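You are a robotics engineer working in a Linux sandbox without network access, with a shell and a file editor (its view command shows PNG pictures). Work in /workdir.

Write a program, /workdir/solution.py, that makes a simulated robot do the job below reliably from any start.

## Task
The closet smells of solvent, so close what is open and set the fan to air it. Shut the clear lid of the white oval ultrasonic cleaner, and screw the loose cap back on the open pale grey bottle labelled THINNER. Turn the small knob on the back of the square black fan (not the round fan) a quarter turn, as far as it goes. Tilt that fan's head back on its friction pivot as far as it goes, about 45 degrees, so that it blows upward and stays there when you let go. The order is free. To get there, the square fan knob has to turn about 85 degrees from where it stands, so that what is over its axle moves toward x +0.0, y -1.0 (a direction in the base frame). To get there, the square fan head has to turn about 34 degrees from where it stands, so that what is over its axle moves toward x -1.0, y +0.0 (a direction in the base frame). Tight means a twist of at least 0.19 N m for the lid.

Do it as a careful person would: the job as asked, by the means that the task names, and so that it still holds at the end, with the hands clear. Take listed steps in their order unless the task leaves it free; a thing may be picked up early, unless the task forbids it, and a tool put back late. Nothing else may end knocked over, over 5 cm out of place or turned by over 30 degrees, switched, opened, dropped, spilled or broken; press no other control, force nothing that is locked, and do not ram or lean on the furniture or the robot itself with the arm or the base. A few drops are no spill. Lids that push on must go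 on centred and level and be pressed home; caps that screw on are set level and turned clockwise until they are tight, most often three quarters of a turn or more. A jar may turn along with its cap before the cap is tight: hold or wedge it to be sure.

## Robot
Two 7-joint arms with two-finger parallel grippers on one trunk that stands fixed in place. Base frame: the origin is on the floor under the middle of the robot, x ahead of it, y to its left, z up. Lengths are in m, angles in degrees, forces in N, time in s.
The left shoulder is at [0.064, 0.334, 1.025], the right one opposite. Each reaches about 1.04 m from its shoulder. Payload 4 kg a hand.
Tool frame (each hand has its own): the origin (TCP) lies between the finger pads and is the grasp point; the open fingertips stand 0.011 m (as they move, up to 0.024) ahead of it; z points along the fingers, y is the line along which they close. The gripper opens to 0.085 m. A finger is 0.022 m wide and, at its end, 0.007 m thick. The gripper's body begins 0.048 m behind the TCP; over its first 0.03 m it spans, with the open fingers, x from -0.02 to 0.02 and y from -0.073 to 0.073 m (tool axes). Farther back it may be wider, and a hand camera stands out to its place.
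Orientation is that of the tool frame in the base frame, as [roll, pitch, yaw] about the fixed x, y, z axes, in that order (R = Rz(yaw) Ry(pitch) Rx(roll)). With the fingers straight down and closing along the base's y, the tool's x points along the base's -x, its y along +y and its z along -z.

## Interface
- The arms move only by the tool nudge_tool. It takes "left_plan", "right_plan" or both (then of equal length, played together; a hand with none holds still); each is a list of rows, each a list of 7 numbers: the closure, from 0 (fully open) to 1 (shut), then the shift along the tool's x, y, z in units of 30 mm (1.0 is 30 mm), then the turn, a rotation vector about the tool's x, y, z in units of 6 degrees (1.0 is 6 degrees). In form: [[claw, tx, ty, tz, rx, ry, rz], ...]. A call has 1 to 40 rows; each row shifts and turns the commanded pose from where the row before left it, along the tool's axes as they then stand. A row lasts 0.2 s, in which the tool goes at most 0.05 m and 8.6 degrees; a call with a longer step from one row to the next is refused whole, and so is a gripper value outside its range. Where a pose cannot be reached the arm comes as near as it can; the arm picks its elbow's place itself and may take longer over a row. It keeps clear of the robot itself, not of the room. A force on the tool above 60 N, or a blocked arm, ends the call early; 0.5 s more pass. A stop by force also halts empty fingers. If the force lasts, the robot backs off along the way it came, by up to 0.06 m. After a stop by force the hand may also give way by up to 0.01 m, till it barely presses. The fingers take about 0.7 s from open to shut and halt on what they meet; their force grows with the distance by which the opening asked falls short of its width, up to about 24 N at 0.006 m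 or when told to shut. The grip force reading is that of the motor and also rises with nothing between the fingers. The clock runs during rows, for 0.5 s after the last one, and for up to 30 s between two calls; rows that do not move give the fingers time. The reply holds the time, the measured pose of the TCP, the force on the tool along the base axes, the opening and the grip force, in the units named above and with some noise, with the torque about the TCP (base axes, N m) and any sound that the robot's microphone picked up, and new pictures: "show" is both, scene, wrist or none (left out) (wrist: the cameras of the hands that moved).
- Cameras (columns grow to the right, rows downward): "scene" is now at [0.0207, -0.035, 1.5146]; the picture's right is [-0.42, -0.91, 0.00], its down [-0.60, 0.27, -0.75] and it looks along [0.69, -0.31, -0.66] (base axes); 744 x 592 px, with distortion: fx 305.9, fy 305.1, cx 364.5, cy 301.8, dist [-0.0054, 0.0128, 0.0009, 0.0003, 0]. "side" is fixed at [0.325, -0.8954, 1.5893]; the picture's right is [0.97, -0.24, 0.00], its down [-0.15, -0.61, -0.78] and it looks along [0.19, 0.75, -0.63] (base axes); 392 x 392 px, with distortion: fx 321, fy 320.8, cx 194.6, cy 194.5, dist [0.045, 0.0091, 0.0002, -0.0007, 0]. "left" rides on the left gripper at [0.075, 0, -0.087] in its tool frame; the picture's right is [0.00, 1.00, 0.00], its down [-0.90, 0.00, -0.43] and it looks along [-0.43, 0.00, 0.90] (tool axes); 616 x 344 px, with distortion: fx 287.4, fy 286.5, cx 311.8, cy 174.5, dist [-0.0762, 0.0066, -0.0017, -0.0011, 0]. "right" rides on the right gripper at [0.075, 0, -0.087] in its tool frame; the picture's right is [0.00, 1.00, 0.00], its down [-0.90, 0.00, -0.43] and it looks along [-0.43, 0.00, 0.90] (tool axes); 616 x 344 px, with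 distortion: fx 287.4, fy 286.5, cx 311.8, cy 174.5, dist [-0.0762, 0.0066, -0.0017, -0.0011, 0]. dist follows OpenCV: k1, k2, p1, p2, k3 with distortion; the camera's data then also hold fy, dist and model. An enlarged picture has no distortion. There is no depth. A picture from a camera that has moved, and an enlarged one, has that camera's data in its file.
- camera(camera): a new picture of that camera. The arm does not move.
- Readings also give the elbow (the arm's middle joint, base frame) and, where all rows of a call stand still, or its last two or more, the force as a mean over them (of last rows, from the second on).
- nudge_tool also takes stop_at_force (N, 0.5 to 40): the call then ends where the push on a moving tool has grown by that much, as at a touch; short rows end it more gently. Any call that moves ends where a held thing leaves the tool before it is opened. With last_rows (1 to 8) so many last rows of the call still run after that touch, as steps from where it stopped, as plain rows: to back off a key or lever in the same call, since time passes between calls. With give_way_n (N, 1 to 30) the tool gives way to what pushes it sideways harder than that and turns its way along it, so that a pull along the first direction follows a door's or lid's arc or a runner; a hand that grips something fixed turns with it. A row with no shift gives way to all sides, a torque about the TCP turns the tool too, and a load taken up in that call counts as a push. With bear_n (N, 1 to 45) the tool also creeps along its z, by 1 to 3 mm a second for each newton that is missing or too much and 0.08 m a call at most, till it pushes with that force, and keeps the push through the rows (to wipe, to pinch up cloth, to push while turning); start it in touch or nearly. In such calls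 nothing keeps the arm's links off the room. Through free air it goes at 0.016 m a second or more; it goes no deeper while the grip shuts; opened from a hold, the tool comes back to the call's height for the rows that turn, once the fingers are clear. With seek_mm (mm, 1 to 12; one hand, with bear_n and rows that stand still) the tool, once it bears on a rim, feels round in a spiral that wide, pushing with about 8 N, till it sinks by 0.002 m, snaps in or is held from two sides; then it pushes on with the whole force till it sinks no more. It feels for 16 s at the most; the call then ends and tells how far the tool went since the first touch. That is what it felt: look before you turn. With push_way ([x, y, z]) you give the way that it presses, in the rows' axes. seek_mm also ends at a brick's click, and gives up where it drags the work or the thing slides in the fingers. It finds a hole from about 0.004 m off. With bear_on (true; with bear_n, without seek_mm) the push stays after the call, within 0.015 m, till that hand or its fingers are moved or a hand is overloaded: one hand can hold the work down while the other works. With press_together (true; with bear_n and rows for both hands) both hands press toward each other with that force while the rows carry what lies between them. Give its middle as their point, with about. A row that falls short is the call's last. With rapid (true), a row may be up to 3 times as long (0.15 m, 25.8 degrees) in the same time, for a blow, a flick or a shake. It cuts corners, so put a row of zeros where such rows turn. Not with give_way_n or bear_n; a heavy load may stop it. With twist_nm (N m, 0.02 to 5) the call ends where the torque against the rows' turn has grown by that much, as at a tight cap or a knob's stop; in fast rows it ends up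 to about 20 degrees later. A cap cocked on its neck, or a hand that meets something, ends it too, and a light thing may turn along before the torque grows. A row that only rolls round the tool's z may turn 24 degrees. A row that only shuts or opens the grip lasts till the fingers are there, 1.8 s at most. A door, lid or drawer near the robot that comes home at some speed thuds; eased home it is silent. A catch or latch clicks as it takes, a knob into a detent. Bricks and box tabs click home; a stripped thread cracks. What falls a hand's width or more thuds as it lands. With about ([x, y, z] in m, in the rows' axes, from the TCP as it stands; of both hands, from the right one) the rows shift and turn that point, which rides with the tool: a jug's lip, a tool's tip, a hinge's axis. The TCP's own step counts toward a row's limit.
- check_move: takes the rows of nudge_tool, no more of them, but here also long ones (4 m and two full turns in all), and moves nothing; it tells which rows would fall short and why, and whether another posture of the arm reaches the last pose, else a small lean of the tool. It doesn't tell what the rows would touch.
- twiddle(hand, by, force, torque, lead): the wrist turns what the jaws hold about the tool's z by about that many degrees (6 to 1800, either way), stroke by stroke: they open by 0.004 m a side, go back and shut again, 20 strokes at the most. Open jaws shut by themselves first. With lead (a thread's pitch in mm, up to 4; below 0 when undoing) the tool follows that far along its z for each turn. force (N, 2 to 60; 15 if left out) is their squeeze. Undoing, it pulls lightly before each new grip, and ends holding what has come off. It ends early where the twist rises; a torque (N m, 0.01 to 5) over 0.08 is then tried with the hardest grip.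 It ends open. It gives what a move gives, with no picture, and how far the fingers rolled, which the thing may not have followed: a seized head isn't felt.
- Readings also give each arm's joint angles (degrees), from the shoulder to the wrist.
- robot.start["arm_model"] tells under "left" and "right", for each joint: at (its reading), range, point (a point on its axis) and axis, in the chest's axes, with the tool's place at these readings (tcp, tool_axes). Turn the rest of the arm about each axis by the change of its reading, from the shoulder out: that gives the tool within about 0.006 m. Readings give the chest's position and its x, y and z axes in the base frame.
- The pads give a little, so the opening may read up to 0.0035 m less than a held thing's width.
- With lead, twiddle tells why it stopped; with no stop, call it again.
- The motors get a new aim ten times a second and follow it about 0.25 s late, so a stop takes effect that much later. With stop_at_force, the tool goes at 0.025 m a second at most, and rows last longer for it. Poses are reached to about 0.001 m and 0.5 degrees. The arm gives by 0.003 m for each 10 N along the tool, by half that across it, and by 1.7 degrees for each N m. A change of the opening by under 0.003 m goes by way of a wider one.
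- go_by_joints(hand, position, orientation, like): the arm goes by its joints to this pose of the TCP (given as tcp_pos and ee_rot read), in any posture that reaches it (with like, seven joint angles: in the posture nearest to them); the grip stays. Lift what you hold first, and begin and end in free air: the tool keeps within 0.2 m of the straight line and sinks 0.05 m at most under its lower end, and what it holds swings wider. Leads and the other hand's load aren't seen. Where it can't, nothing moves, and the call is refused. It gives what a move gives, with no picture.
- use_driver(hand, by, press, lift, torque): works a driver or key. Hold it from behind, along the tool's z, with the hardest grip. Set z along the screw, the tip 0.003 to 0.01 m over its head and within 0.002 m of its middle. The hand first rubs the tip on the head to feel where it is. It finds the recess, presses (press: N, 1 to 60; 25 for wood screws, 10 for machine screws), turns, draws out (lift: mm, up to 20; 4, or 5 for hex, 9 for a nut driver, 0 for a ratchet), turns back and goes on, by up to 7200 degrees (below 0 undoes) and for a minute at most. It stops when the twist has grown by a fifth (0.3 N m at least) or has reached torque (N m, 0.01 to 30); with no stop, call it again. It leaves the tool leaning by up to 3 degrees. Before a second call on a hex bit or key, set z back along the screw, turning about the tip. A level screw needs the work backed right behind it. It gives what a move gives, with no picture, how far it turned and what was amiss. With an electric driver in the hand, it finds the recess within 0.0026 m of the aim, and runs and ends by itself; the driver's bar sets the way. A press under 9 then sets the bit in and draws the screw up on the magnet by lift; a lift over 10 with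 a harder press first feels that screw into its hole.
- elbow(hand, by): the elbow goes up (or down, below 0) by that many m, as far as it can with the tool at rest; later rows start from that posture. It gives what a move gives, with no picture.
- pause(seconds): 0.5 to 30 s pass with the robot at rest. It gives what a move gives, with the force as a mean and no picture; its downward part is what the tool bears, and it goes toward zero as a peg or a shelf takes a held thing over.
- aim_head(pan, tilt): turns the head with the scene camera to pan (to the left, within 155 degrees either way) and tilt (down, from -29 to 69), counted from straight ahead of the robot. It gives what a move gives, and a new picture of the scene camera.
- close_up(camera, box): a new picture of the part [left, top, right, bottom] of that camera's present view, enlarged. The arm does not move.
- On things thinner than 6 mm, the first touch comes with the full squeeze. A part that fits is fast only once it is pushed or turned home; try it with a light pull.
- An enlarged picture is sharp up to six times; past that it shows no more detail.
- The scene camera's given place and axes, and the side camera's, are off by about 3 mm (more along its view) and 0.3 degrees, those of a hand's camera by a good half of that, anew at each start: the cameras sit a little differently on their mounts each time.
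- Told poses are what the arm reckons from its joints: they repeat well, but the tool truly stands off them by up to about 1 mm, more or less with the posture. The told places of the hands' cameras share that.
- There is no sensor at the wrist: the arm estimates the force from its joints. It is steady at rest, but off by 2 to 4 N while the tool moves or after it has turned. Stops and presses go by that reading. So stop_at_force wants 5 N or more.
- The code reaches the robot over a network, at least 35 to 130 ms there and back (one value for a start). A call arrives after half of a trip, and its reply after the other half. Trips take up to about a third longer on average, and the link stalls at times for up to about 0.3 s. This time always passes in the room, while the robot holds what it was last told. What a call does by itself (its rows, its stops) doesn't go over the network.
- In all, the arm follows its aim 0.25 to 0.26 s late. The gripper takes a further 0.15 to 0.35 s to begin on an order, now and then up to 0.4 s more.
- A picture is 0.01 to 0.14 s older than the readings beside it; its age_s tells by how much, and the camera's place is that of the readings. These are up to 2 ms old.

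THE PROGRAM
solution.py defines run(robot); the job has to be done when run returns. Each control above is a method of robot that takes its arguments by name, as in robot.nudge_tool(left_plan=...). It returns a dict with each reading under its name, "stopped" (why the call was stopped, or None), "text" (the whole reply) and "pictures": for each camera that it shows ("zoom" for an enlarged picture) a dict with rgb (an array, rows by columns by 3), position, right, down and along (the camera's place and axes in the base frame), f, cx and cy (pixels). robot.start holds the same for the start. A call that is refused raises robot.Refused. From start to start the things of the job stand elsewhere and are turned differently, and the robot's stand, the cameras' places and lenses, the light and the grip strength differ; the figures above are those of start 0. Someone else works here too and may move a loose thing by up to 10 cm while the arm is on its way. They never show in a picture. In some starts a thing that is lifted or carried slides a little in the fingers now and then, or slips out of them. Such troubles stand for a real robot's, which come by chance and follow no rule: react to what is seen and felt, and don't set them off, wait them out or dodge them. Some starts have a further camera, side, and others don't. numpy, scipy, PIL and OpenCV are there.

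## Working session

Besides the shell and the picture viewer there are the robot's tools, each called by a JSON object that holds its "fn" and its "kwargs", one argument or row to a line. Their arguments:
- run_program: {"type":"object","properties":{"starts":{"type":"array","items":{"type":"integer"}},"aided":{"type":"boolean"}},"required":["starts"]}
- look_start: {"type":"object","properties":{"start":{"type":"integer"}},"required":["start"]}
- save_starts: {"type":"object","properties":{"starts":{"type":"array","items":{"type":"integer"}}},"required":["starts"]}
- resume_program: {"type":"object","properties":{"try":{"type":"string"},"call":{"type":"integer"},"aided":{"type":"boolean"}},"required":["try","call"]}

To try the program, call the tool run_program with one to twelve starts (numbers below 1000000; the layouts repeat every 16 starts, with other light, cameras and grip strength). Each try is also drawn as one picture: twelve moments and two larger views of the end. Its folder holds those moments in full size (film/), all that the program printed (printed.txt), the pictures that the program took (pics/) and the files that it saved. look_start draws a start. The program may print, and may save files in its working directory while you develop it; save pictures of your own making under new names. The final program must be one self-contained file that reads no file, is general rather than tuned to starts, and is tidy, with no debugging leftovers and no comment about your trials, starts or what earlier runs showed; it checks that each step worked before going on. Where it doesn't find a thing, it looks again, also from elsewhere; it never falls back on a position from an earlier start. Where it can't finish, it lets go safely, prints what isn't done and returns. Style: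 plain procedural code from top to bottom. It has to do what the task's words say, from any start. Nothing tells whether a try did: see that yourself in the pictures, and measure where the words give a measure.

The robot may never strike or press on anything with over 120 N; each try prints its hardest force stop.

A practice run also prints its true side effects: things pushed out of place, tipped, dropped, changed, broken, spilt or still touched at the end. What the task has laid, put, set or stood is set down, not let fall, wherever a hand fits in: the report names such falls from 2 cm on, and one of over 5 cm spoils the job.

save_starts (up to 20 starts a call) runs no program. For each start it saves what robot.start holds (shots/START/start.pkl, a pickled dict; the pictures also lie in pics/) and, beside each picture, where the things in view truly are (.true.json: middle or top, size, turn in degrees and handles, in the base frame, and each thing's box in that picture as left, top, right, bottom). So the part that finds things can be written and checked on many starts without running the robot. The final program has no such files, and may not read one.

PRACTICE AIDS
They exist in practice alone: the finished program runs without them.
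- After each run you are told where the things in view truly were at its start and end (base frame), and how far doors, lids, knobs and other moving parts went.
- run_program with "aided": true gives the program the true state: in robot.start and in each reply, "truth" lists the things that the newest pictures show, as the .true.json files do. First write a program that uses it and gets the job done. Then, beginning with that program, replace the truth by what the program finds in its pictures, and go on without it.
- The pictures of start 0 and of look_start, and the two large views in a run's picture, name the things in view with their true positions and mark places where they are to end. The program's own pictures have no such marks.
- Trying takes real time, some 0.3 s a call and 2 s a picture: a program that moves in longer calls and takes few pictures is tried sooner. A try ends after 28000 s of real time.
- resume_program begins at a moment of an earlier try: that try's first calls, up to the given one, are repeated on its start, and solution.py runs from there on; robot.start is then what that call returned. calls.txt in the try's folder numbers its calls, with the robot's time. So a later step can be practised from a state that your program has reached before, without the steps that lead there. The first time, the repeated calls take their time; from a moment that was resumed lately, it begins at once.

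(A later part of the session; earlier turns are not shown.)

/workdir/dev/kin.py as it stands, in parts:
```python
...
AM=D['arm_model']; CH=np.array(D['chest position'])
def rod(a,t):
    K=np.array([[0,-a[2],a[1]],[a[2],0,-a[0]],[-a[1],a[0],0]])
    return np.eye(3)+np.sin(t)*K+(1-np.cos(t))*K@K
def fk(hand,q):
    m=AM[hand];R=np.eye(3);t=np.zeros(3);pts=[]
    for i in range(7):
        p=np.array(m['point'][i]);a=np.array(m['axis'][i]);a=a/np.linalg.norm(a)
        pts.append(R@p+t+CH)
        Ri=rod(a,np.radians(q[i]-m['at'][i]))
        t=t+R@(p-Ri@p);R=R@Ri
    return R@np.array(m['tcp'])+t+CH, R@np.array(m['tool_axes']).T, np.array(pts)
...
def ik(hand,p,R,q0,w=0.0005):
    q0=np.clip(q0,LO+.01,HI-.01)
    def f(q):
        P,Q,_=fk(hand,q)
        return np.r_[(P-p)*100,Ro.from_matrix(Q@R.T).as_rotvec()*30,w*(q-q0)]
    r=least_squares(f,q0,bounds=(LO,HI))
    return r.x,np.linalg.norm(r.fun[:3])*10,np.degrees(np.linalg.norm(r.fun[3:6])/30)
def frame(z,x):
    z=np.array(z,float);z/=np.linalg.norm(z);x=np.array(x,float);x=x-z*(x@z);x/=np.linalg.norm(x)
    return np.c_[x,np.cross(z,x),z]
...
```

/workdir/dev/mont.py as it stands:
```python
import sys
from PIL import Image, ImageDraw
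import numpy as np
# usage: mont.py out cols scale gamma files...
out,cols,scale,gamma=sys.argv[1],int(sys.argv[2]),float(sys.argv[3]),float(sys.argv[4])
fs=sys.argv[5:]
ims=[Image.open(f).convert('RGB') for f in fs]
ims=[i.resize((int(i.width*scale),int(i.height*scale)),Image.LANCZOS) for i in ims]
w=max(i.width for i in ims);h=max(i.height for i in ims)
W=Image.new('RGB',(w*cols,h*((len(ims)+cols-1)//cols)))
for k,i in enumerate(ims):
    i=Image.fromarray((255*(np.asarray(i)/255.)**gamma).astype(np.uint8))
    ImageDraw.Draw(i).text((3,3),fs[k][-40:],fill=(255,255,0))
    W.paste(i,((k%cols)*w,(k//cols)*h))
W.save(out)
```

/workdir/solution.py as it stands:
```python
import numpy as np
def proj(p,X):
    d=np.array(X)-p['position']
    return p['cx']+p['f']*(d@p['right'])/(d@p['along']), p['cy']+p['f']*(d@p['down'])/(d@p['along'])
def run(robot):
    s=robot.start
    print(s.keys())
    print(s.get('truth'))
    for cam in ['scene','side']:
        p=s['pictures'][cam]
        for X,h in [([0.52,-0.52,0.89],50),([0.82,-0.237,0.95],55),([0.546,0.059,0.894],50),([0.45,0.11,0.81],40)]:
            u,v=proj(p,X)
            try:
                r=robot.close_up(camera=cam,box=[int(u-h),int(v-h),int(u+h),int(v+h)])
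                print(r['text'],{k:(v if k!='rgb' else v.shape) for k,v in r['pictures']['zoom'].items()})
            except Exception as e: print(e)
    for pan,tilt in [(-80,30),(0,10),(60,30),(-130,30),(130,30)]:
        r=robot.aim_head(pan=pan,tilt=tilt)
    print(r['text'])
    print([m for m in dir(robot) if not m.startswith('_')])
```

```bash
cd /workdir; python3 - <<'E'
import pickle,json,glob
for s in range(20,40):
    d=pickle.load(open(f'shots/{s}/start.pkl','rb'))
    t={}
    for f in glob.glob(f'shots/{s}/pics/*.true.json'):
        for x in json.load(open(f))['things']: t[x['name']]=x
    print(s,s%16,d['left_tcp_pos'],d['left_joint angles'],d['right_tcp_pos'],d['right_joint angles'],d['chest position'][2],d['pictures']['scene']['f'],[t.get(n,{}).get('centre') for n in ['lid','thinner bottle']])
E
cat > dev/reach_knob.py <<'E'
from kin import *
np.set_printoptions(precision=0,suppress=True,linewidth=200)
rng=np.random.default_rng(0)
ax=np.array([np.cos(np.radians(8)),0,np.sin(np.radians(8))]);up=np.array([-ax[2],0,ax[0]])
sh=np.array([0.064,-0.334,1.025])
print('wrist centre distance from shoulder (mm); need > 250')
for kx,ky in [(0.437,-0.479),(0.437,-0.529),(0.487,-0.479),(0.487,-0.529),(0.537,-0.479),(0.537,-0.529)]:
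    K=np.array([kx,ky,0.936])
    print(kx,ky)
    for lean in [0,10,20,30,45,60,90]:
        out=[]
        for roll in range(-90,181,30):
            z=ax*np.cos(np.radians(lean))-up*np.sin(np.radians(lean))
            z=rod(ax,np.radians(roll))@z
            W=K-z*(0.31+0.018)
            out.append(np.linalg.norm(W-sh)*1000)
        print('  ',lean,np.array(out))
E
cd dev; python3 reach_knob.py
```

```text
20 4 [0.37, -0.0693, 1.1637] [52.8, 28.4, 1.8, 47.1, -0.8, 104.4, 128.5] [0.3482, -0.4171, 1.1912] [-15.4, -1.2, 1.6, 81.1, 0.0, 100.1, -163.0] 1.0248 295.3 [[0.45, 0.06, 0.811], [0.542, 0.028, 0.894]]
21 5 [0.4595, -0.0115, 1.1635] [39.2, 32.5, -3.0, 40.4, 1.7, 107.2, 138.8] [0.3956, -0.4224, 1.1634] [52.7, 14.1, 89.2, 81.7, -14.1, 97.8, -145.4] 1.0249 297.1 [[0.45, 0.06, 0.811], [0.544, -0.012, 0.894]]
22 6 [0.3767, 0.0076, 1.2311] [44.2, 23.2, -2.3, 42.6, 0.8, 114.2, 134.1] [0.3295, -0.3209, 1.2279] [99.2, -23.3, 58.6, 78.3, 21.5, 112.8, 145.8] 1.0248 363.0 [[0.45, 0.11, 0.811], [0.526, 0.041, 0.894]]
23 7 [0.4595, -0.0128, 1.1632] [39.3, 32.7, -3.0, 40.1, 1.6, 107.3, 138.6] [0.3759, -0.3922, 1.1645] [-0.6, 0.9, 11.1, 83.9, -0.2, 95.1, -168.4] 1.0247 358.5 [[0.5, 0.06, 0.811], [0.563, 0.007, 0.894]]
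24 8 [0.4584, -0.0318, 1.1634] [43.6, 34.9, 4.3, 35.9, -2.6, 109.3, 139.1] [0.3692, -0.3995, 1.1642] [-2.6, 0.2, 10.5, 84.7, -0.2, 95.1, -166.9] 1.0247 395.1 [None, [0.465, 0.042, 0.894]]
25 9 [0.4591, -0.0243, 1.163] [42.4, 33.9, 2.4, 37.7, -1.3, 108.4, 139.3] [0.3747, -0.4429, 1.1635] [-1.2, 2.5, 20.1, 82.5, -0.9, 95.1, -158.8] 1.0248 366.7 [[0.45, 0.11, 0.811], [0.534, 0.04, 0.894]]
26 10 [0.4596, 0.0177, 1.1641] [37.6, 28.8, -0.6, 46.5, 0.3, 104.6, 142.0] [0.3413, -0.307, 1.2308] [105.8, -23.1, 62.6, 76.2, 22.2, 113.2, 144.2] 1.0247 325.8 [[0.5, 0.11, 0.811], [0.562, 0.071, 0.894]]
27 11 [0.373, -0.051, 1.2235] [50.4, 30.5, -0.2, 31.9, 0.2, 117.5, 129.4] [0.371, -0.3968, 1.1639] [-4.2, 0.4, 8.2, 84.5, 0.0, 95.0, -167.5] 1.0246 372.2 [None, [0.48, 0.013, 0.894]]
28 12 [0.3935, 0.4351, 1.1635] [21.3, 5.1, 44.3, 80.9, -3.6, 95.4, -157.5] [0.2895, -0.3575, 1.2319] [-66.7, -12.5, -40.8, 79.3, -8.6, 110.0, -156.5] 1.0249 330.3 [None, [0.529, 0.064, 0.894]]
29 13 [0.4596, -0.0244, 1.1638] [41.1, 34.0, -0.8, 37.5, 0.5, 108.4, 138.3] [0.323, -0.437, 1.191] [-36.6, -3.2, -13.0, 82.9, -0.7, 100.2, -156.5] 1.0249 362.1 [[0.45, 0.11, 0.811], [0.537, 0.045, 0.894]]
30 14 [0.3699, -0.0708, 1.1633] [54.0, 28.6, 4.4, 46.9, -2.3, 104.5, 129.2] [0.3099, -0.4465, 1.211] [-36.0, -3.9, -9.4, 79.9, -0.8, 103.9, -153.6] 1.0248 346.6 [[0.45, 0.06, 0.811], [0.518, -0.009, 0.894]]
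31 15 [0.459, -0.0275, 1.1635] [39.1, 34.8, -7.4, 36.5, 4.5, 108.9, 136.2] [0.3276, -0.4343, 1.1986] [-27.8, -2.9, -5.9, 81.3, -0.1, 101.3, -158.0] 1.0247 365.4 [[0.45, 0.06, 0.811], [0.526, 0.004, 0.894]]
32 0 [0.4597, 0.0083, 1.1642] [40.5, 29.8, 4.2, 44.8, -2.2, 105.4, 142.6] [0.3138, -0.3359, 1.2163] [80.6, -19.2, 52.7, 82.6, 16.1, 108.8, 155.8] 1.0248 347.0 [[0.45, 0.11, 0.811], [0.546, 0.059, 0.894]]
33 1 [0.3931, 0.4356, 1.1638] [30.3, 5.8, 55.2, 81.1, -4.8, 95.6, -155.6] [0.3655, -0.4026, 1.2008] [72.2, 11.1, 105.5, 78.9, -11.1, 103.7, -149.0] 1.0248 396.1 [None, [0.522, 0.078, 0.894]]
34 2 [0.4596, -0.0086, 1.1642] [41.5, 31.9, 3.6, 41.2, -2.0, 106.9, 140.9] [0.3143, -0.4428, 1.1635] [-109.2, -12.9, -64.6, 88.0, -11.8, 97.5, -136.2] 1.0249 286.1 [[0.45, 0.06, 0.811], [0.545, 0.026, 0.894]]
35 3 [0.4592, -0.0211, 1.1638] [39.5, 33.8, -4.6, 38.2, 2.7, 108.1, 137.5] [0.3402, -0.4241, 1.1905] [-113.7, -9.2, -78.4, 80.4, -9.1, 101.4, -146.5] 1.0247 283.8 [[0.5, 0.11, 0.811], [0.567, 0.044, 0.894]]
36 4 [0.3764, -0.0021, 1.2212] [46.0, 23.6, -0.5, 43.9, 0.2, 112.5, 133.6] [0.3496, -0.4167, 1.1638] [-113.3, -9.3, -80.4, 85.0, -9.4, 96.3, -148.0] 1.0249 317.6 [None, [0.542, 0.028, 0.894]]
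37 5 [0.3699, -0.0693, 1.1637] [51.8, 28.5, -0.5, 47.0, 0.3, 104.5, 127.8] [0.3153, -0.3347, 1.204] [79.9, -19.5, 52.6, 85.1, 16.0, 106.4, 155.6] 1.0247 397.9 [[0.45, 0.06, 0.811], [0.544, -0.012, 0.894]]
38 6 [0.4594, 0.0092, 1.1637] [37.0, 29.9, -3.7, 44.8, 1.9, 105.4, 140.3] [0.3155, -0.4429, 1.1639] [-37.0, -4.6, -11.4, 89.1, -0.9, 95.0, -154.6] 1.0248 379.2 [[0.45, 0.11, 0.811], [0.526, 0.041, 0.894]]
39 7 [0.3975, 0.4219, 1.1638] [52.1, 17.1, 92.8, 81.3, -17.2, 99.1, -141.8] [0.414, -0.4616, 1.1635] [25.5, 12.0, 60.2, 76.7, -10.5, 97.1, -147.2] 1.0249 340.1 [None, [0.563, 0.007, 0.894]]
wrist centre distance from shoulder (mm); need > 250
0.437 -0.479
   0 [204. 204. 204. 204. 204. 204. 204. 204. 204. 204.]
   10 [169. 151. 152. 171. 199. 227. 248. 259. 259. 247.]
   20 [152. 108. 110. 155. 211. 261. 297. 315. 315. 295.]
   30 [159.  93.  96. 164. 238. 302. 347. 370. 369. 345.]
   45 [207. 139. 142. 212. 296. 369. 421. 448. 447. 418.]
   60 [276. 218. 220. 281. 362. 436. 491. 519. 518. 488.]
   90 [425. 384. 385. 429. 494. 559. 609. 636. 635. 606.]
0.437 -0.529
   0 [242. 242. 242. 242. 242. 242. 242. 242. 242. 242.]
   10 [200. 187. 193. 215. 244. 271. 290. 299. 295. 279.]
   20 [170. 138. 153. 203. 259. 308. 341. 355. 349. 323.]
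   30 [161. 107. 135. 210. 286. 350. 392. 410. 402. 368.]
   45 [191. 127. 160. 249. 341. 416. 466. 488. 478. 438.]
   60 [255. 200. 226. 310. 403. 481. 535. 558. 548. 505.]
   90 [406. 369. 386. 448. 526. 598. 649. 670. 660. 620.]
0.487 -0.479
   0 [221. 221. 221. 221. 221. 221. 221. 221. 221. 221.]
   10 [191. 174. 173. 190. 216. 242. 263. 275. 275. 264.]
   20 [180. 142. 142. 179. 229. 277. 312. 331. 331. 313.]
   30 [192. 139. 138. 191. 258. 319. 363. 387. 387. 364.]
   45 [244. 186. 185. 242. 319. 389. 441. 468. 469. 442.]
   60 [316. 263. 262. 314. 389. 460. 514. 543. 544. 515.]
   90 [469. 430. 429. 468. 529. 591. 641. 668. 668. 642.]
0.487 -0.529
   0 [257. 257. 257. 257. 257. 257. 257. 257. 257. 257.]
   10 [218. 206. 210. 230. 258. 284. 303. 312. 309. 294.]
   20 [195. 166. 177. 221. 274. 321. 354. 369. 364. 339.]
   30 [194. 148. 167. 231. 303. 364. 407. 425. 419. 387.]
   45 [231. 177. 199. 275. 361. 434. 484. 506. 498. 461.]
   60 [297. 248. 267. 340. 427. 503. 557. 580. 572. 532.]
   90 [452. 416. 430. 486. 559. 629. 679. 701. 693. 655.]
0.537 -0.479
   0 [247. 247. 247. 247. 247. 247. 247. 247. 247. 247.]
   10 [222. 206. 205. 219. 242. 267. 287. 298. 299. 288.]
   20 [216. 184. 182. 211. 256. 300. 334. 353. 354. 337.]
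   30 [232. 186. 184. 225. 285. 342. 386. 409. 411. 389.]
   45 [285. 234. 231. 278. 347. 414. 465. 493. 494. 469.]
   60 [358. 309. 306. 351. 420. 488. 541. 571. 572. 546.]
   90 [515. 477. 475. 509. 566. 626. 675. 702. 704. 679.]
0.537 -0.529
   0 [279. 279. 279. 279. 279. 279. 279. 279. 279. 279.]
   10 [246. 234. 237. 255. 280. 305. 324. 333. 330. 317.]
   20 [229. 202. 211. 248. 297. 342. 374. 389. 385. 362.]
   30 [233. 194. 206. 260. 326. 385. 427. 446. 440. 411.]
   45 [274. 227. 242. 307. 386. 456. 506. 529. 522. 487.]
   60 [342. 297. 311. 374. 455. 529. 582. 606. 599. 561.]
   90 [499. 465. 475. 526. 595. 661. 711. 734. 727. 692.]
```

```bash
cd /workdir/dev; cat > reach2.py <<'E'
from kin import *
np.set_printoptions(precision=0,suppress=True,linewidth=200)
ax=np.array([np.cos(np.radians(8)),0,np.sin(np.radians(8))]);up=np.array([-ax[2],0,ax[0]])
q0=np.array([-2.6, 0.2, 10.5, 84.7, -0.2, 95.1, -166.9])
print(AM['right']['axis'])
for kx,ky in [(0.437,-0.479),(0.537,-0.529)]:
    K=np.array([kx,ky,0.936])
    print(kx,ky)
    for lean in [60,75,90]:
        for roll in [-70,-50,-25,0,25,50]:
            z=ax*np.cos(np.radians(lean))-up*np.sin(np.radians(lean))
            R=rod(ax,np.radians(roll))@frame(z,-ax)
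            best=None
            for q7 in [-160,160]:
                q=q0.copy();q[6]=q7
                q,e1,e2=ik('right',K-R[:,2]*0.015,R,q)
                print('  ',lean,roll,q,round(e1,1),round(e2,1),(fk('right',q)[2][[3,5]]*1000).ravel())
E
python3 reach2.py
```

```text
[[0.0, 0.0, 1.0], [-0.9887, 0.1499, 0.0], [0.0489, 0.3223, -0.9454], [-0.4814, 0.8369, 0.2605], [-0.8535, -0.3799, -0.3568], [-0.4068, 0.9135, 0.0006], [0.0004, -0.0005, 1.0]]
0.437 -0.479
   60 -70 [-107.  -77. -103.  145.  -22.  -15. -175.] 0.9 0.2 [ 169.   67. 1113.  264. -214. 1009.]
   60 -70 [ -3.  60. -47. 145.  92. 117.  62.] 1.4 0.3 [ 420. -358. 1241.  266. -213. 1009.]
   60 -50 [-113.  -49.  -99.  145.   -4.  -15. -175.] 10.8 2.1 [ 174.  -29. 1296.  270. -256. 1100.]
   60 -50 [-30.  58. -82. 145.  95. 117.  80.] 10.5 2.1 [ 361. -514. 1254.  270. -256. 1100.]
   60 -25 [-75.  26. -84. 145. -73. -49. -87.] 2.0 0.4 [  97. -507. 1405.  244. -361. 1168.]
   60 -25 [-75.  29. -86. 145. 106.  52.  94.] 1.7 0.3 [ 101. -522. 1397.  244. -361. 1168.]
   60 0 [-19.   6.  24. 138. -78.  27. -70.] 0.0 0.0 [ 100. -350. 1443.  237. -479. 1192.]
   60 0 [ 69. -24.  94. 139.  39.   7. 175.] 0.0 0.0 [  13. -488. 1412.  237. -479. 1192.]
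   60 25 [-38.  20.  23. 126. -65.  61. -78.] 0.0 0.0 [ 171. -425. 1419.  241. -598. 1166.]
   60 25 [ 70. -60.  86. 127.  42.  34. 175.] 0.0 0.0 [ -56. -674. 1238.  241. -598. 1166.]
   60 50 [-53.  37.  13. 113. -61.  82. -85.] 0.0 0.0 [ 207. -537. 1361.  251. -694. 1092.]
   60 50 [ 72. -88.  81. 114.  38.  54. 175.] 0.0 0.0 [ -57. -734. 1046.  251. -694. 1092.]
   75 -70 [  77.   79.   85.  134.  -18.   16. -175.] 0.0 0.0 [ 167.   70. 1099.  339. -185. 1031.]
   75 -70 [ 25.  41.  -3. 132.  79.  76.  83.] 0.0 0.0 [ 313. -218. 1342.  339. -184. 1031.]
   75 -50 [  72.   50.   85.  137.   -5.   10. -175.] 0.0 0.0 [ 170.  -21. 1289.  326. -239. 1124.]
   75 -50 [ 14.  23.  -6. 135.  80.  58.  96.] 0.0 0.0 [ 218. -297. 1413.  326. -239. 1124.]
   75 -25 [  62.   15.   80.  134.   11.   15. -175.] 0.0 0.0 [ 125. -231. 1429.  314. -347. 1206.]
   75 -25 [  4.   6.   9. 133.  56.  26. 138.] 0.0 0.0 [ 108. -332. 1443.  314. -347. 1206.]
   75 0 [ -19.    7.   13.  124.  -27.   32. -127.] 0.0 0.0 [ 110. -353. 1442.  310. -479. 1235.]
   75 0 [-90.  25. -77. 122.  32.  33. 175.] 0.0 0.0 [  50. -500. 1410.  310. -479. 1235.]
   75 25 [ -37.   21.   15.  113.  -45.   62. -104.] 0.0 0.0 [ 177. -425. 1418.  314. -611. 1206.]
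   75 25 [ 80. -60.  85. 114.  38.  55. 173.] 0.0 0.0 [  11. -687. 1242.  314. -612. 1206.]
   75 50 [ -51.   38.    7.  100.  -48.   84. -101.] 0.0 0.0 [ 219. -535. 1356.  326. -719. 1124.]
   75 50 [ 83. -86.  79. 101.  36.  73. 175.] 0.0 0.0 [  19. -747. 1063.  326. -719. 1124.]
   90 -70 [  70.   80.   88.  119.  -15.   40. -175.] 0.0 0.0 [ 213.   57. 1090.  421. -174. 1046.]
   90 -70 [ 29.  42.   9. 117.  62.  74. 104.] 0.0 0.0 [ 307. -197. 1338.  422. -174. 1046.]
   90 -50 [  66.   53.   82.  121.   -5.   35. -175.] 0.0 0.0 [ 209.  -27. 1276.  408. -231. 1143.]
   90 -50 [ 20.  26.   6. 120.  57.  61. 120.] 0.0 0.0 [ 236. -272. 1402.  408. -230. 1143.]
   90 -25 [  45.   20.   62.  119.    8.   38. -175.] 0.0 0.0 [ 173. -228. 1417.  396. -342. 1227.]
   90 -25 [  4.  13.   8. 118.  33.  45. 158.] 0.0 0.0 [ 159. -329. 1434.  396. -342. 1227.]
   90 0 [ -14.   14.   13.  110.   -9.   49. -148.] 0.0 0.0 [ 159. -360. 1432.  392. -479. 1257.]
   90 0 [-70.  27. -64. 108.  28.  54. 175.] 0.0 0.0 [ 114. -507. 1402.  392. -479. 1257.]
   90 25 [ -33.   26.   11.   99.  -30.   71. -121.] 0.0 0.0 [ 210. -434. 1404.  396. -616. 1227.]
   90 25 [-83.  58. -88.  97.  34.  73. 175.] 0.0 0.0 [  90. -683. 1252.  396. -616. 1227.]
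   90 50 [ -47.   42.    3.   86.  -36.   92. -114.] 0.0 0.0 [ 248. -540. 1337.  408. -728. 1142.]
   90 50 [ -82.   84. -101.   85.   36.   90.  175.] 0.0 0.0 [ 102. -746. 1072.  408. -728. 1142.]
0.537 -0.529
   60 -70 [  58.   74.   74.  134.  -28.  -19. -164.] 0.0 0.0 [ 281.   11. 1136.  363. -265. 1009.]
   60 -70 [  3.  46. -12. 132. 111.  84.  78.] 0.0 0.0 [ 361. -319. 1318.  363. -265. 1009.]
   60 -50 [  47.   43.   64.  136.  -22.  -23. -152.] 0.0 0.0 [ 266. -122. 1327.  351. -314. 1092.]
   60 -50 [-14.  31. -23. 134. 116.  63.  83.] 0.0 0.0 [ 267. -388. 1386.  351. -314. 1092.]
   60 -25 [   9.   18.   30.  131.   -6.  -10. -152.] 0.0 0.0 [ 189. -317. 1425.  341. -410. 1166.]
   60 -25 [ 20.  20.  46. 131.  27. -11. 175.] 0.0 0.0 [ 202. -285. 1418.  341. -410. 1166.]
   60 0 [-29.  18.   9. 120. -70.  26. -83.] 0.0 0.0 [ 172. -398. 1425.  337. -529. 1192.]
   60 0 [-79.  31. -60. 118.  39.  13. 175.] 0.0 0.0 [  92. -541. 1388.  337. -529. 1192.]
   60 25 [-40.  29.  12. 107. -64.  59. -91.] 0.0 0.0 [ 215. -468. 1391.  341. -648. 1166.]
   60 25 [-92.  66. -88. 105.  45.  41. 175.] 0.0 0.0 [  35. -710. 1203.  341. -648. 1166.]
   60 50 [ -52.   44.    5.   93.  -62.   80. -100.] 0.0 0.0 [ 237. -566. 1325.  351. -744. 1092.]
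   60 50 [ -90.   92. -103.   92.   44.   62.  175.] 0.0 0.0 [  46. -751. 1016.  351. -744. 1092.]
   75 -70 [  60.   79.   83.  119.  -15.   14. -175.] 0.0 0.0 [ 274.   24. 1102.  439. -235. 1031.]
   75 -70 [ 16.  44.   2. 118.  88.  71.  96.] 0.0 0.0 [ 342. -258. 1329.  439. -234. 1031.]
   75 -50 [  53.   51.   75.  121.   -2.   11. -175.] 0.0 0.0 [ 266.  -73. 1287.  426. -289. 1124.]
   75 -50 [  7.  29.   1. 120.  84.  51. 108.] 0.0 0.0 [ 264. -311. 1392.  426. -289. 1124.]
   75 -25 [  20.   21.   40.  116.   13.   18. -175.] 0.0 0.0 [ 209. -284. 1416.  414. -397. 1206.]
   75 -25 [  3.  19.  17. 116.  37.  22. 162.] 0.0 0.0 [ 197. -329. 1423.  414. -397. 1206.]
   75 0 [ -25.   20.    6.  105.  -23.   36. -133.] 0.0 0.0 [ 191. -398. 1419.  410. -529. 1235.]
   75 0 [-70.  34. -62. 104.  36.  40. 175.] 0.0 0.0 [ 130. -552. 1375.  410. -529. 1235.]
   75 25 [ -39.   32.    6.   92.  -42.   64. -116.] 0.0 0.0 [ 230. -476. 1381.  414. -662. 1206.]
   75 25 [-82.  67. -90.  90.  44.  64. 175.] 0.0 0.0 [ 104. -711. 1198.  414. -662. 1206.]
   75 50 [ -51.   48.   -1.   77.  -47.   87. -116.] 0.0 0.0 [ 255. -577. 1304.  426. -769. 1124.]
   75 50 [ -79.   91. -109.   75.   46.   85.  175.] 0.0 0.0 [ 130. -745. 1020.  426. -769. 1124.]
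   90 -70 [  55.   81.   86.  103.  -15.   41. -175.] 0.0 0.0 [ 309.    4. 1088.  521. -224. 1046.]
   90 -70 [ 23.  47.  16. 102.  64.  69. 118.] 0.0 0.0 [ 348. -212. 1308.  522. -224. 1046.]
   90 -50 [  48.   54.   73.  104.   -3.   37. -175.] 0.0 0.0 [ 298.  -82. 1268.  508. -281. 1143.]
   90 -50 [ 16.  34.  14. 103.  55.  56. 135.] 0.0 0.0 [ 292. -270. 1371.  508. -280. 1143.]
   90 -25 [  15.   28.   34.  100.   11.   43. -175.] 0.0 0.0 [ 253. -285. 1396.  496. -392. 1227.]
   90 -25 [ -1.  25.  10.  99.  27.  47. 171.] 0.0 0.0 [ 241. -340. 1404.  496. -392. 1227.]
   90 0 [ -18.   27.   11.   89.  -10.   57. -148.] 0.0 0.0 [ 244. -395. 1397.  492. -529. 1257.]
   90 0 [-58.  40. -58.  88.  35.  64. 175.] 0.0 0.0 [ 193. -559. 1351.  492. -529. 1257.]
   90 25 [ -35.   39.    5.   75.  -28.   79. -131.] 0.0 0.0 [ 272. -486. 1353.  496. -666. 1227.]
   90 25 [-69.  69. -92.  74.  46.  87. 175.] 0.0 0.0 [ 187. -700. 1180.  496. -666. 1227.]
   90 50 [ -47.   55.   -3.   58.  -36.  100. -128.] 0.0 0.0 [ 293. -584. 1266.  508. -778. 1142.]
   90 50 [ -64.   93. -120.   57.   56.  109.  175.] 0.0 0.0 [ 229. -716. 1012.  508. -778. 1142.]
```

```bash
cd /workdir; cat > dev/lib0.py <<'E'
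import numpy as np, cv2, pickle
from scipy.spatial.transform import Rotation as Ro
np.set_printoptions(precision=4,suppress=True,linewidth=200)
S={}
def call(robot,name,**k):
    r=getattr(robot,name)(**k)
    if 'left_tcp_pos' in r: S['r']=r
    if r.get('truth'):
        for t in r['truth']: S.setdefault('T',{})[t['name']]=t
    return r
def pose(h):
    r=S['r'];return np.array(r[h+'_tcp_pos']),Ro.from_euler('xyz',r[h+'_ee_rot'],degrees=True).as_matrix()
def frame(z,x):
    z=np.array(z,float);z/=np.linalg.norm(z);x=np.array(x,float);x=x-z*(x@z);x/=np.linalg.norm(x)
    return np.c_[x,np.cross(z,x),z]
def rot(a,d): return Ro.from_rotvec(np.array(a,float)/np.linalg.norm(a)*np.radians(d)).as_matrix()
KEYS=('time_s','left_','right_','chest','head pan')
def log(tag,h,r=None):
    r=r or S['r']
    extra=[l for l in r['text'].split('\n') if not l.startswith(KEYS)]
    print(tag,'t',r['time_s'],'p',r[h+'_tcp_pos'],'r',r[h+'_ee_rot'],'F',r[h+'_contact_force'],'M',r[h+'_torque'],'w',r[h+'_gripper_width'],r[h+'_gripper_force'],'q',r[h+'_joint angles'],'stop',r['stopped'],extra)
def rows(h,way,claw,step=0.04,turn=8):
    p,R=pose(h);out=[]
    for p1,R1 in way:
        p1=np.array(p1,float)
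        rv=Ro.from_matrix(R.T@R1).as_rotvec()
        n=int(max(1,np.ceil(np.linalg.norm(p1-p)/step),np.ceil(np.degrees(np.linalg.norm(rv))/turn)))
        for i in range(n):
            Ri=R@Ro.from_rotvec(rv*i/n).as_matrix()
            out.append([claw,*(Ri.T@(p1-p)/n/0.03),*(np.degrees(rv)/n/6)])
        p,R=p1,R1
    return [[float(v) for v in r] for r in out]
def move(robot,h,way,claw=None,step=0.04,turn=8,tag='',still=0,**k):
    if claw is None: claw=S.get(h,0)
    S[h]=claw
    rs=rows(h,way,claw,step,turn)+[[claw,0,0,0,0,0,0]]*still
    for i in range(0,len(rs),40):
        r=call(robot,'nudge_tool',**{h+'_plan':rs[i:i+40]},**k)
        if r['stopped']: break
    log(tag or 'move',h)
    return r
def grip(robot,h,w,n=2,**k):
    S[h]=float(np.clip(1-w/0.085,0,1))
    r=call(robot,'nudge_tool',**{h+'_plan':[[S[h],0,0,0,0,0,0]]*n},**k)
    log(f'grip {w}',h);return r
def joints(robot,h,p,R,like=None):
    k={} if like is None else {'like':[float(v) for v in like]}
    r=call(robot,'go_by_joints',hand=h,position=[float(v) for v in p],orientation=[float(v) for v in Ro.from_matrix(R).as_euler('xyz',degrees=True)],**k)
    log('joints',h);return r
def proj(p,X):
    d=np.array(X)-p['position']
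    return p['cx']+p['f']*(d@p['right'])/(d@p['along']), p['cy']+p['f']*(d@p['down'])/(d@p['along'])
def look(robot,cam):
    r=call(robot,'camera',camera=cam);S['pic'+cam]=r['pictures'][cam];return S['pic'+cam]
def zoom(robot,cam,X,half):
    p=S['pic'+cam];u,v=proj(p,X);H,W=p['rgb'].shape[:2]
    h=half*p['f']/((np.array(X)-p['position'])@p['along']);w=h*W/H
    u=np.clip(u,w,W-w);v=np.clip(v,h,H-h)
    return call(robot,'close_up',camera=cam,box=[int(u-w),int(v-h),int(u+w),int(v+h)])['pictures']['zoom']
def begin(robot):
    S['r']=robot.start
    S['T']={t['name']:t for t in robot.start.get('truth',[])}
    for c,p in robot.start.get('pictures',{}).items(): S['pic'+c]=p
def tr(*names):
    for n in names: print('   TRUE',S['T'].get(n))
DOWN=frame([0,0,-1],[-1,0,0])
X,Y,Z=np.eye(3)
E
cat > dev/e1.py <<'E'
def run(robot):
    begin(robot)
    joints(robot,'left',[0.36,0.33,1.17],DOWN,[0,0,0,85,0,95,170])
    joints(robot,'right',[0.36,-0.40,1.17],DOWN,[-10,0,0,85,0,95,-165])
    S['picscene']=call(robot,'aim_head',pan=-44,tilt=43)['pictures']['scene']
    k=S['T']['square fan knob'];ax=np.array(k['axis']);ax/=np.linalg.norm(ax);P=np.array(k['pivot'])
    up=np.cross(ax,Y)
    print(ax,up)
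    lean=78
    R0=frame(ax*np.cos(np.radians(lean))-up*np.sin(np.radians(lean)),-ax)
    G=P-ax*0.015
    def at(roll,back=0):
        R=rot(ax,roll)@R0
        return G-R[:,2]*(0.014+back),R
    move(robot,'right',[(at(0,0.03)[0]-ax*0.07,frame(ax*0.7-up*0.7,-ax))])
    look(robot,'right');zoom(robot,'right',P,0.03)
    move(robot,'right',[(at(0,0.0)[0]-ax*0.03,at(0)[1])],claw=0.5)
    look(robot,'right');zoom(robot,'right',P,0.03)
    move(robot,'right',[(at(a)[0]-ax*0.03,at(a)[1]) for a in range(0,-61,-10)])
    move(robot,'right',[at(-60)],step=0.005,stop_at_force=8)
    look(robot,'right');zoom(robot,'scene',P,0.1)
    grip(robot,'right',0.0)
    look(robot,'right');tr('square fan knob','square fan','square fan head')
    for a in range(-60,40,10):
        move(robot,'right',[at(a+5),at(a+10)],still=3,tag=f'turn {a+70}')
        zoom(robot,'scene',P-Z*0.04,0.12);tr('square fan knob')
    grip(robot,'right',0.04)
    move(robot,'right',[(at(40)[0]-ax*0.03,at(40)[1]),(at(0)[0]-ax*0.03,at(0)[1])])
    look(robot,'right');tr('square fan knob','square fan','square fan head')
E
cat dev/lib0.py dev/e1.py > solution.py
```

```text
(no output)
```

{"fn": "run_program", "kwargs": {
  "starts": [1],
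  "aided": true
}}

```text
start 1: the program ran to its end; ended at 49 s after 38 calls; force stops 0; side effects: none; picture: runs/004_start1/film.png
truly, at the start (base frame, m): ultrasonic cleaner lid middle [0.868, -0.237, 0.99], turned to 94.0 degrees (shut 0.0, open 100.0); thinner bottle middle [0.522, 0.078, 0.894], turned -102.0 degrees; square fan knob middle [0.487, -0.479, 0.936], turned to 0.0 degrees (shut 0.0, open 90.0); square fan head middle [0.522, -0.52, 0.895], turned to 8.0 degrees (shut -30.0, open 45.0); tapered printer hood middle [0.706, 0.082, 1.104], turned -91.0 degrees; support raft middle [0.67, 0.125, 1.279], turned -90.0 degrees; parts tray middle [0.7, 0.094, 1.277], turned -91.0 degrees; tapered printer clean button middle [0.601, 0.053, 0.849], slid to -0.0 (shut 0.0, open 0.002); tapered printer print button middle [0.602, 0.088, 0.849], slid to -0.0 (shut 0.0, open 0.002); tapered printer power button middle [0.603, 0.123, 0.849], slid to -0.0 (shut 0.0, open 0.002); lid middle [0.45, 0.11, 0.811], turned -90.0 degrees; wash jar lid middle [0.672, -0.103, 0.887], turned -90.0 degrees; tapered printer middle [0.706, 0.082, 1.015], turned -91.0 degrees; nozzle case middle [0.5, 0.158, 0.808], turned -102.0 degrees; drill bit card middle [0.805, -0.09, 1.304], turned -90.0 degrees; printed paddle middle [0.568, 0.187, 0.808], turned -102.0 degrees
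truly, at the end (base frame, m): ultrasonic cleaner lid middle [0.868, -0.237, 0.99], turned to 94.0 degrees (shut 0.0, open 100.0); thinner bottle middle [0.522, 0.078, 0.894], turned -102.0 degrees; square fan knob middle [0.499, -0.473, 0.936], turned to 0.0 degrees (shut 0.0, open 90.0); square fan head middle [0.53, -0.518, 0.895], turned to 7.7 degrees (shut -30.0, open 45.0); square fan rotor middle [0.528, -0.518, 0.895], turned to 0.1 degrees (shut 0.0, open 360.0); square fan middle [0.528, -0.518, 0.853], turned 84.0 degrees; dust blower middle [0.535, -0.359, 0.832], turned -152.0 degrees; parts lifter middle [0.454, -0.326, 0.808], turned -166.0 degrees; measuring cup middle [0.605, -0.632, 0.838], turned -90.0 degrees; nozzle gauge middle [0.658, -0.362, 0.894], turned -62.0 degrees; paint brush middle [0.446, -0.685, 0.804], turned -118.0 degrees; tweezers middle [0.494, -0.274, 0.808], turned -146.0 degrees; yellow tweezers leg middle [0.498, -0.265, 0.808], turned to -0.0 degrees (shut 0.0, open 2.0); funnel middle [0.542, -0.688, 0.842], turned -90.0 degrees; airbrush middle [0.567, -0.265, 0.813], turned -96.0 degrees; air hose middle [0.426, -0.369, 0.708]
truly, parts that move: ultrasonic cleaner lid turns from 0 (shut) to 100 (open) degrees: 94 at the start, 94 to 94 on the way, 94 at the end; square fan knob turns from 0 (shut) to 90 (open) degrees: 0 at the start, 0 to 0 on the way, 0 at the end; square fan head turns from -30 (shut) to 45 (open) degrees: 8 at the start, 7.7 to 8 on the way, 7.7 at the end; tapered printer clean button slides from 0 (shut) to 2 (open) mm: -0 at the start, -0 to -0 on the way, -0 at the end; tapered printer print button slides from 0 (shut) to 2 (open) mm: -0 at the start, -0 to -0 on the way, -0 at the end; tapered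 printer power button slides from 0 (shut) to 2 (open) mm: -0 at the start, -0 to -0 on the way, -0 at the end; yellow tweezers leg turns from 0 (shut) to 2 (open) degrees: -0 at the start, -0 to -0 on the way, -0 at the end; square fan rotor turns from 0 (shut) to 360 (open) degrees: -0 at the start, -0 to 0.1 on the way, 0.1 at the end
0 t 41.5 p [0.4736, -0.484, 0.9471] r [158.5, 19.3, 175.7] F [1.2, 1.2, -0.8] M [-0.06, 0.11, 0.05] w 0.0 32.9 q [111.3, -25.2, 144.9, 107.4, -18.8, 49.1, -131.7] stop None ["right joints allow a turn about the tool's z of: [50.0, -360.0]"]
   TRUE {'name': 'square fan knob', 'centre': [0.499, -0.473, 0.936], 'handles': [[0.497, -0.473, 0.936]], 'moves': 'turns', 'axis': [0.99, -0.1, 0.13], 'pivot': [0.505, -0.474, 0.937], 'now': 0.0, 'shut_open': [0.0, 90.0]}
turn 90 t 43.3 p [0.4733, -0.4853, 0.9461] r [148.8, 18.7, 173.5] F [-0.6, 2.9, -2.2] M [-0.09, -0.26, -0.14] w 0.0 33.0 q [107.4, -31.6, 143.2, 103.4, -21.3, 55.8, -128.8] stop None ["right joints allow a turn about the tool's z of: [60.0, -360.0]"]
   TRUE {'name': 'square fan knob', 'centre': [0.499, -0.473, 0.936], 'handles': [[0.497, -0.473, 0.936]], 'moves': 'turns', 'axis': [0.99, -0.1, 0.13], 'pivot': [0.505, -0.474, 0.937], 'now': 0.0, 'shut_open': [0.0, 90.0]}
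turn 100 t 45.0 p [0.4741, -0.488, 0.9446] r [138.2, 17.2, 172.0] F [0.9, 2.2, -0.4] M [-0.19, 0.1, 0.06] w 0.0 33.5 q [106.2, -39.0, 143.8, 97.8, -23.3, 64.2, -126.8] stop None ["right joints allow a turn about the tool's z of: [60.0, -360.0]"]
   TRUE {'name': 'square fan knob', 'centre': [0.499, -0.473, 0.936], 'handles': [[0.497, -0.473, 0.936]], 'moves': 'turns', 'axis': [0.99, -0.1, 0.13], 'pivot': [0.505, -0.474, 0.937], 'now': 0.0, 'shut_open': [0.0, 90.0]}
grip 0.04 t 46.7 p [0.4741, -0.488, 0.9446] r [138.2, 17.2, 172.0] F [0.9, 2.4, -0.4] M [-0.19, 0.14, 0.07] w 0.04 0.0 q [106.2, -39.0, 143.8, 97.8, -23.3, 64.2, -126.8] stop None ["right joints allow a turn about the tool's z of: [60.0, -360.0]"]
move t 48.7 p [0.4435, -0.4791, 0.9441] r [179.9, 19.9, -179.9] F [0.2, 0.9, 0.0] M [-0.03, -0.04, -0.07] w 0.04 0.1 q [119.6, -11.4, 147.5, 121.0, -6.8, 32.1, -145.4] stop None ["right joints allow a turn about the tool's z of: [40.0, -360.0]"]
   TRUE {'name': 'square fan knob', 'centre': [0.499, -0.473, 0.936], 'handles': [[0.497, -0.473, 0.936]], 'moves': 'turns', 'axis': [0.99, -0.1, 0.13], 'pivot': [0.505, -0.474, 0.937], 'now': 0.0, 'shut_open': [0.0, 90.0]}
   TRUE {'name': 'square fan', 'centre': [0.528, -0.518, 0.853], 'size': [0.153, 0.085, 0.107], 'yaw': 84.0, 'tilt': 0, 'foot_top_z': [0.8, 0.907]}
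   TRUE {'name': 'square fan head', 'centre': [0.53, -0.518, 0.895], 'handles': [[0.519, -0.517, 0.963]], 'moves': 'turns', 'axis': [-0.1, -1.0, 0.0], 'pivot': [0.528, -0.518, 0.895], 'now': 7.7, 'shut_open': [-30.0, 45.0]}
```

```bash
cd /workdir; R=runs/004_start1; head -16 $R/printed.txt | cut -c1-420; ls $R/pics | grep png | tr '\n' ' '
```

```text
joints t 3.3 p [0.3599, 0.3304, 1.1694] r [-179.9, -0.2, 179.8] F [0.0, 0.8, 2.2] M [-0.15, -0.19, 0.0] w 0.0851 0.1 q [57.0, -4.9, 52.6, 86.7, 3.8, 96.4, 176.0] stop None []
joints t 19.8 p [0.3595, -0.3996, 1.1696] r [180.0, 0.2, -179.9] F [2.5, 0.4, -0.8] M [-0.01, 0.3, 0.33] w 0.0851 0.0 q [-1.5, -1.1, 11.6, 85.0, 0.2, 96.0, -166.7] stop None []
[0.9901 0.     0.14  ] [-0.14    0.      0.9901]
move t 24.1 p [0.3898, -0.4702, 0.9918] r [179.9, 46.5, 179.8] F [2.5, -0.8, -1.9] M [0.14, 0.16, 0.36] w 0.0851 0.0 q [37.4, -25.5, 69.0, 145.1, -28.1, 6.1, -115.1] stop None ['right hand out of reach, approached as far as the arm can: row 7 (row 7: joint 4 at its end (1 is at the shoulder); short by 0.027 m and 6.0 degrees)', "right joints allow a turn about the tool's z of: [110.0, -360.0]"]
move t 26.4 p [0.4437, -0.4796, 0.9437] r [180.0, 19.7, -179.9] F [2.2, -0.9, -0.9] M [0.21, 0.39, 0.32] w 0.0429 0.0 q [109.8, -13.3, 134.8, 121.0, 0.9, 31.9, -153.3] stop None ["right joints allow a turn about the tool's z of: [30.0, -360.0]"]
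move t 28.5 p [0.4428, -0.4766, 0.9445] r [-164.8, 20.1, -176.4] F [3.0, -0.7, -0.8] M [0.15, 0.43, 0.0] w 0.0429 0.1 q [156.5, -7.6, 175.7, 126.1, 18.2, 23.1, -175.1] stop None ['right hand out of reach, approached as far as the arm can: row 5 (row 5: joint 3, 7 at its end (1 is at the shoulder); short by 0.003 m and 6.0 degrees)', "right joints allow a turn about the tool's z of: [0.0, -360.0]"]
move t 29.3 p [0.443, -0.4765, 0.9446] r [-164.8, 20.0, -176.4] F [-0.2, 0.5, -0.2] M [-0.09, -0.06, -0.05] w 0.0429 0.2 q [156.4, -7.6, 175.6, 126.0, 18.3, 23.3, -175.2] stop None ['right hand out of reach, approached as far as the arm can: row 1 (row 1: joint 3, 7 at its end (1 is at the shoulder); short by 0.005 m and 6.0 degrees)', "right joints allow a turn about the tool's z of: [0.0, -360.0]"]
grip 0.0 t 31.2 p [0.4434, -0.4771, 0.9445] r [-164.8, 20.0, -176.5] F [0.8, 0.3, -0.1] M [-0.12, 0.05, -0.07] w 0.0 33.4 q [156.3, -7.7, 175.5, 125.9, 18.2, 23.3, -175.1] stop None ["right joints allow a turn about the tool's z of: [0.0, -360.0]"]
   TRUE {'name': 'square fan knob', 'centre': [0.487, -0.479, 0.936], 'handles': [[0.485, -0.479, 0.935]], 'moves': 'turns', 'axis': [0.99, 0.0, 0.14], 'pivot': [0.493, -0.479, 0.937], 'now': 0.0, 'shut_open': [0.0, 90.0]}
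   TRUE {'name': 'square fan', 'centre': [0.52, -0.52, 0.853], 'size': [0.153, 0.085, 0.107], 'yaw': 90.0, 'tilt': 0, 'foot_top_z': [0.8, 0.907]}
   TRUE {'name': 'square fan head', 'centre': [0.522, -0.52, 0.895], 'handles': [[0.51, -0.52, 0.963]], 'moves': 'turns', 'axis': [0.0, -1.0, 0.0], 'pivot': [0.52, -0.52, 0.895], 'now': 8.0, 'shut_open': [-30.0, 45.0]}
turn 10 t 32.1 p [0.4426, -0.4779, 0.9456] r [-164.8, 20.1, -176.4] F [0.8, 0.2, 0.4] M [-0.11, 0.13, -0.01] w 0.0 33.6 q [156.0, -7.5, 175.4, 125.9, 17.9, 23.4, -174.6] stop None ['right hand out of reach, approached as far as the arm can: row 1 (row 1: joint 3, 7 at its end (1 is at the shoulder); short by 0.006 m and 7.0 degrees)', "right joints allow a turn about the tool's z of: [0.0, -360.0]"]
   TRUE {'name': 'square fan knob', 'centre': [0.487, -0.479, 0.936], 'handles': [[0.485, -0.479, 0.935]], 'moves': 'turns', 'axis': [0.99, 0.0, 0.14], 'pivot': [0.493, -0.479, 0.937], 'now': 0.0, 'shut_open': [0.0, 90.0]}
turn 20 t 33.0 p [0.4435, -0.4784, 0.9454] r [-164.4, 19.6, -175.8] F [0.7, 1.3, 0.9] M [-0.2, 0.11, -0.01] w 0.0 33.0 q [156.1, -7.7, 175.3, 125.6, 18.4, 23.8, -174.6] stop None ['right hand out of reach, approached as far as the arm can: row 1 (row 1: joint 3, 7 at its end (1 is at the shoulder); short by 0.008 m and 8.0 degrees)', "right joints allow a turn about the tool's z of: [0.0, -360.0]"]
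   TRUE {'name': 'square fan knob', 'centre': [0.487, -0.479, 0.936], 'handles': [[0.485, -0.479, 0.935]], 'moves': 'turns', 'axis': [0.99, 0.0, 0.14], 'pivot': [0.493, -0.479, 0.937], 'now': 0.0, 'shut_open': [0.0, 90.0]}
turn 30 t 34.0 p [0.4436, -0.4784, 0.9456] r [-164.4, 19.7, -175.8] F [0.5, 1.3, 0.9] M [-0.18, 0.07, 0.02] w 0.0 33.0 q [156.1, -7.7, 175.3, 125.6, 18.4, 23.7, -174.6] stop None ['right hand out of reach, approached as far as the arm can: row 1 (row 1: joint 3, 7 at its end (1 is at the shoulder); short by 0.01 m and 7.0 degrees)', "right joints allow a turn about the tool's z of: [0.0, -360.0]"]
000_left.png 000_right.png 000_scene.png 000_side.png 004_scene.png 006_right.png 007_zoom.png 010_right.png 011_zoom.png 014_right.png 015_zoom.png 017_right.png 020_zoom.png 022_zoom.png 024_zoom.png 026_zoom.png 028_zoom.png 031_zoom.png 033_zoom.png 035_zoom.png 038_zoom.png 040_zoom.png 044_right.png 
```

View /workdir/runs/004_start1/film.png

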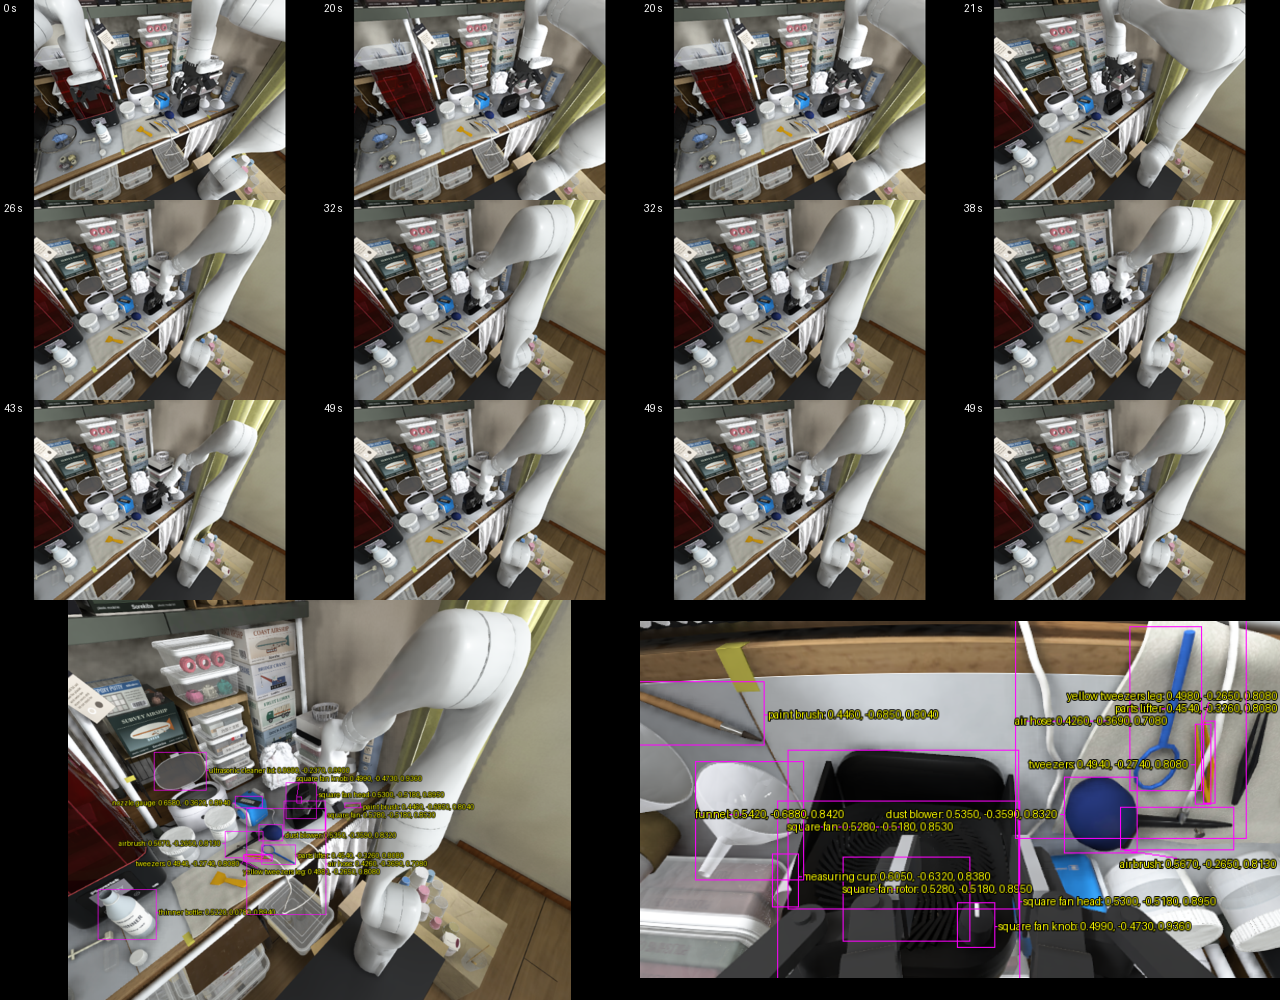

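```bash
cd /workdir; python3 - <<'E'
import pickle,numpy as np
from scipy.spatial.transform import Rotation as Ro
from PIL import Image
np.set_printoptions(precision=2,suppress=True,linewidth=200)
A=[];ims=[]
for s in range(40):
    d=pickle.load(open(f'shots/{s}/start.pkl','rb'))
    for h in ['left','right']:
        R=Ro.from_euler('xyz',d[h+'_ee_rot'],degrees=True).as_matrix();p=d['pictures'][h]
        A.append(np.r_[R.T@(p['position']-d[h+'_tcp_pos'])*1000,R.T@p['along']*57.3,R.T@p['right']*57.3,p['f'],p['cx'],p['cy']])
        ims.append(p['rgb'])
A=np.array(A);print(A[:8]);print(A.mean(0));print(A.std(0))
m=np.mean(ims,0).astype(np.uint8)
Image.fromarray(m).save('dev/mean.png')
E
P=runs/004_start1/pics; python3 dev/mont.py dev/a.png 2 1.2 0.6 dev/mean.png shots/5/pics/000_left.png $P/006_right.png $P/007_zoom.png $P/010_right.png $P/011_zoom.png
```

```text
[[ 73.85   0.27 -87.53 -24.66   0.04  51.72   0.06  57.3   -0.01 287.4  311.8  174.5 ]
 [ 75.6    0.7  -87.1  -24.67   0.06  51.71   0.03  57.3   -0.05 287.4  311.8  174.5 ]
 [ 74.15   0.15 -87.93 -24.66  -0.04  51.72   0.    57.3    0.04 287.4  311.8  174.5 ]
 [ 75.7    0.6  -86.8  -24.69  -0.03  51.71  -0.05  57.3   -0.   287.4  311.8  174.5 ]
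 [ 74.75   0.73 -87.47 -24.65  -0.01  51.73   0.03  57.3    0.03 287.4  311.8  174.5 ]
 [ 76.05  -0.1  -87.17 -24.63   0.03  51.74   0.04  57.3   -0.01 287.4  311.8  174.5 ]
 [ 75.85  -0.35 -87.83 -24.62  -0.05  51.74   0.    57.3    0.06 287.4  311.8  174.5 ]
 [ 74.1   -0.1  -87.2  -24.6   -0.06  51.75  -0.02  57.3    0.05 287.4  311.8  174.5 ]]
[ 75.09   0.09 -87.38 -24.66   0.01  51.72  -0.    57.3   -0.01 287.4  311.8  174.5 ]
[0.76 0.66 0.36 0.05 0.06 0.03 0.05 0.   0.06 0.   0.   0.  ]
```

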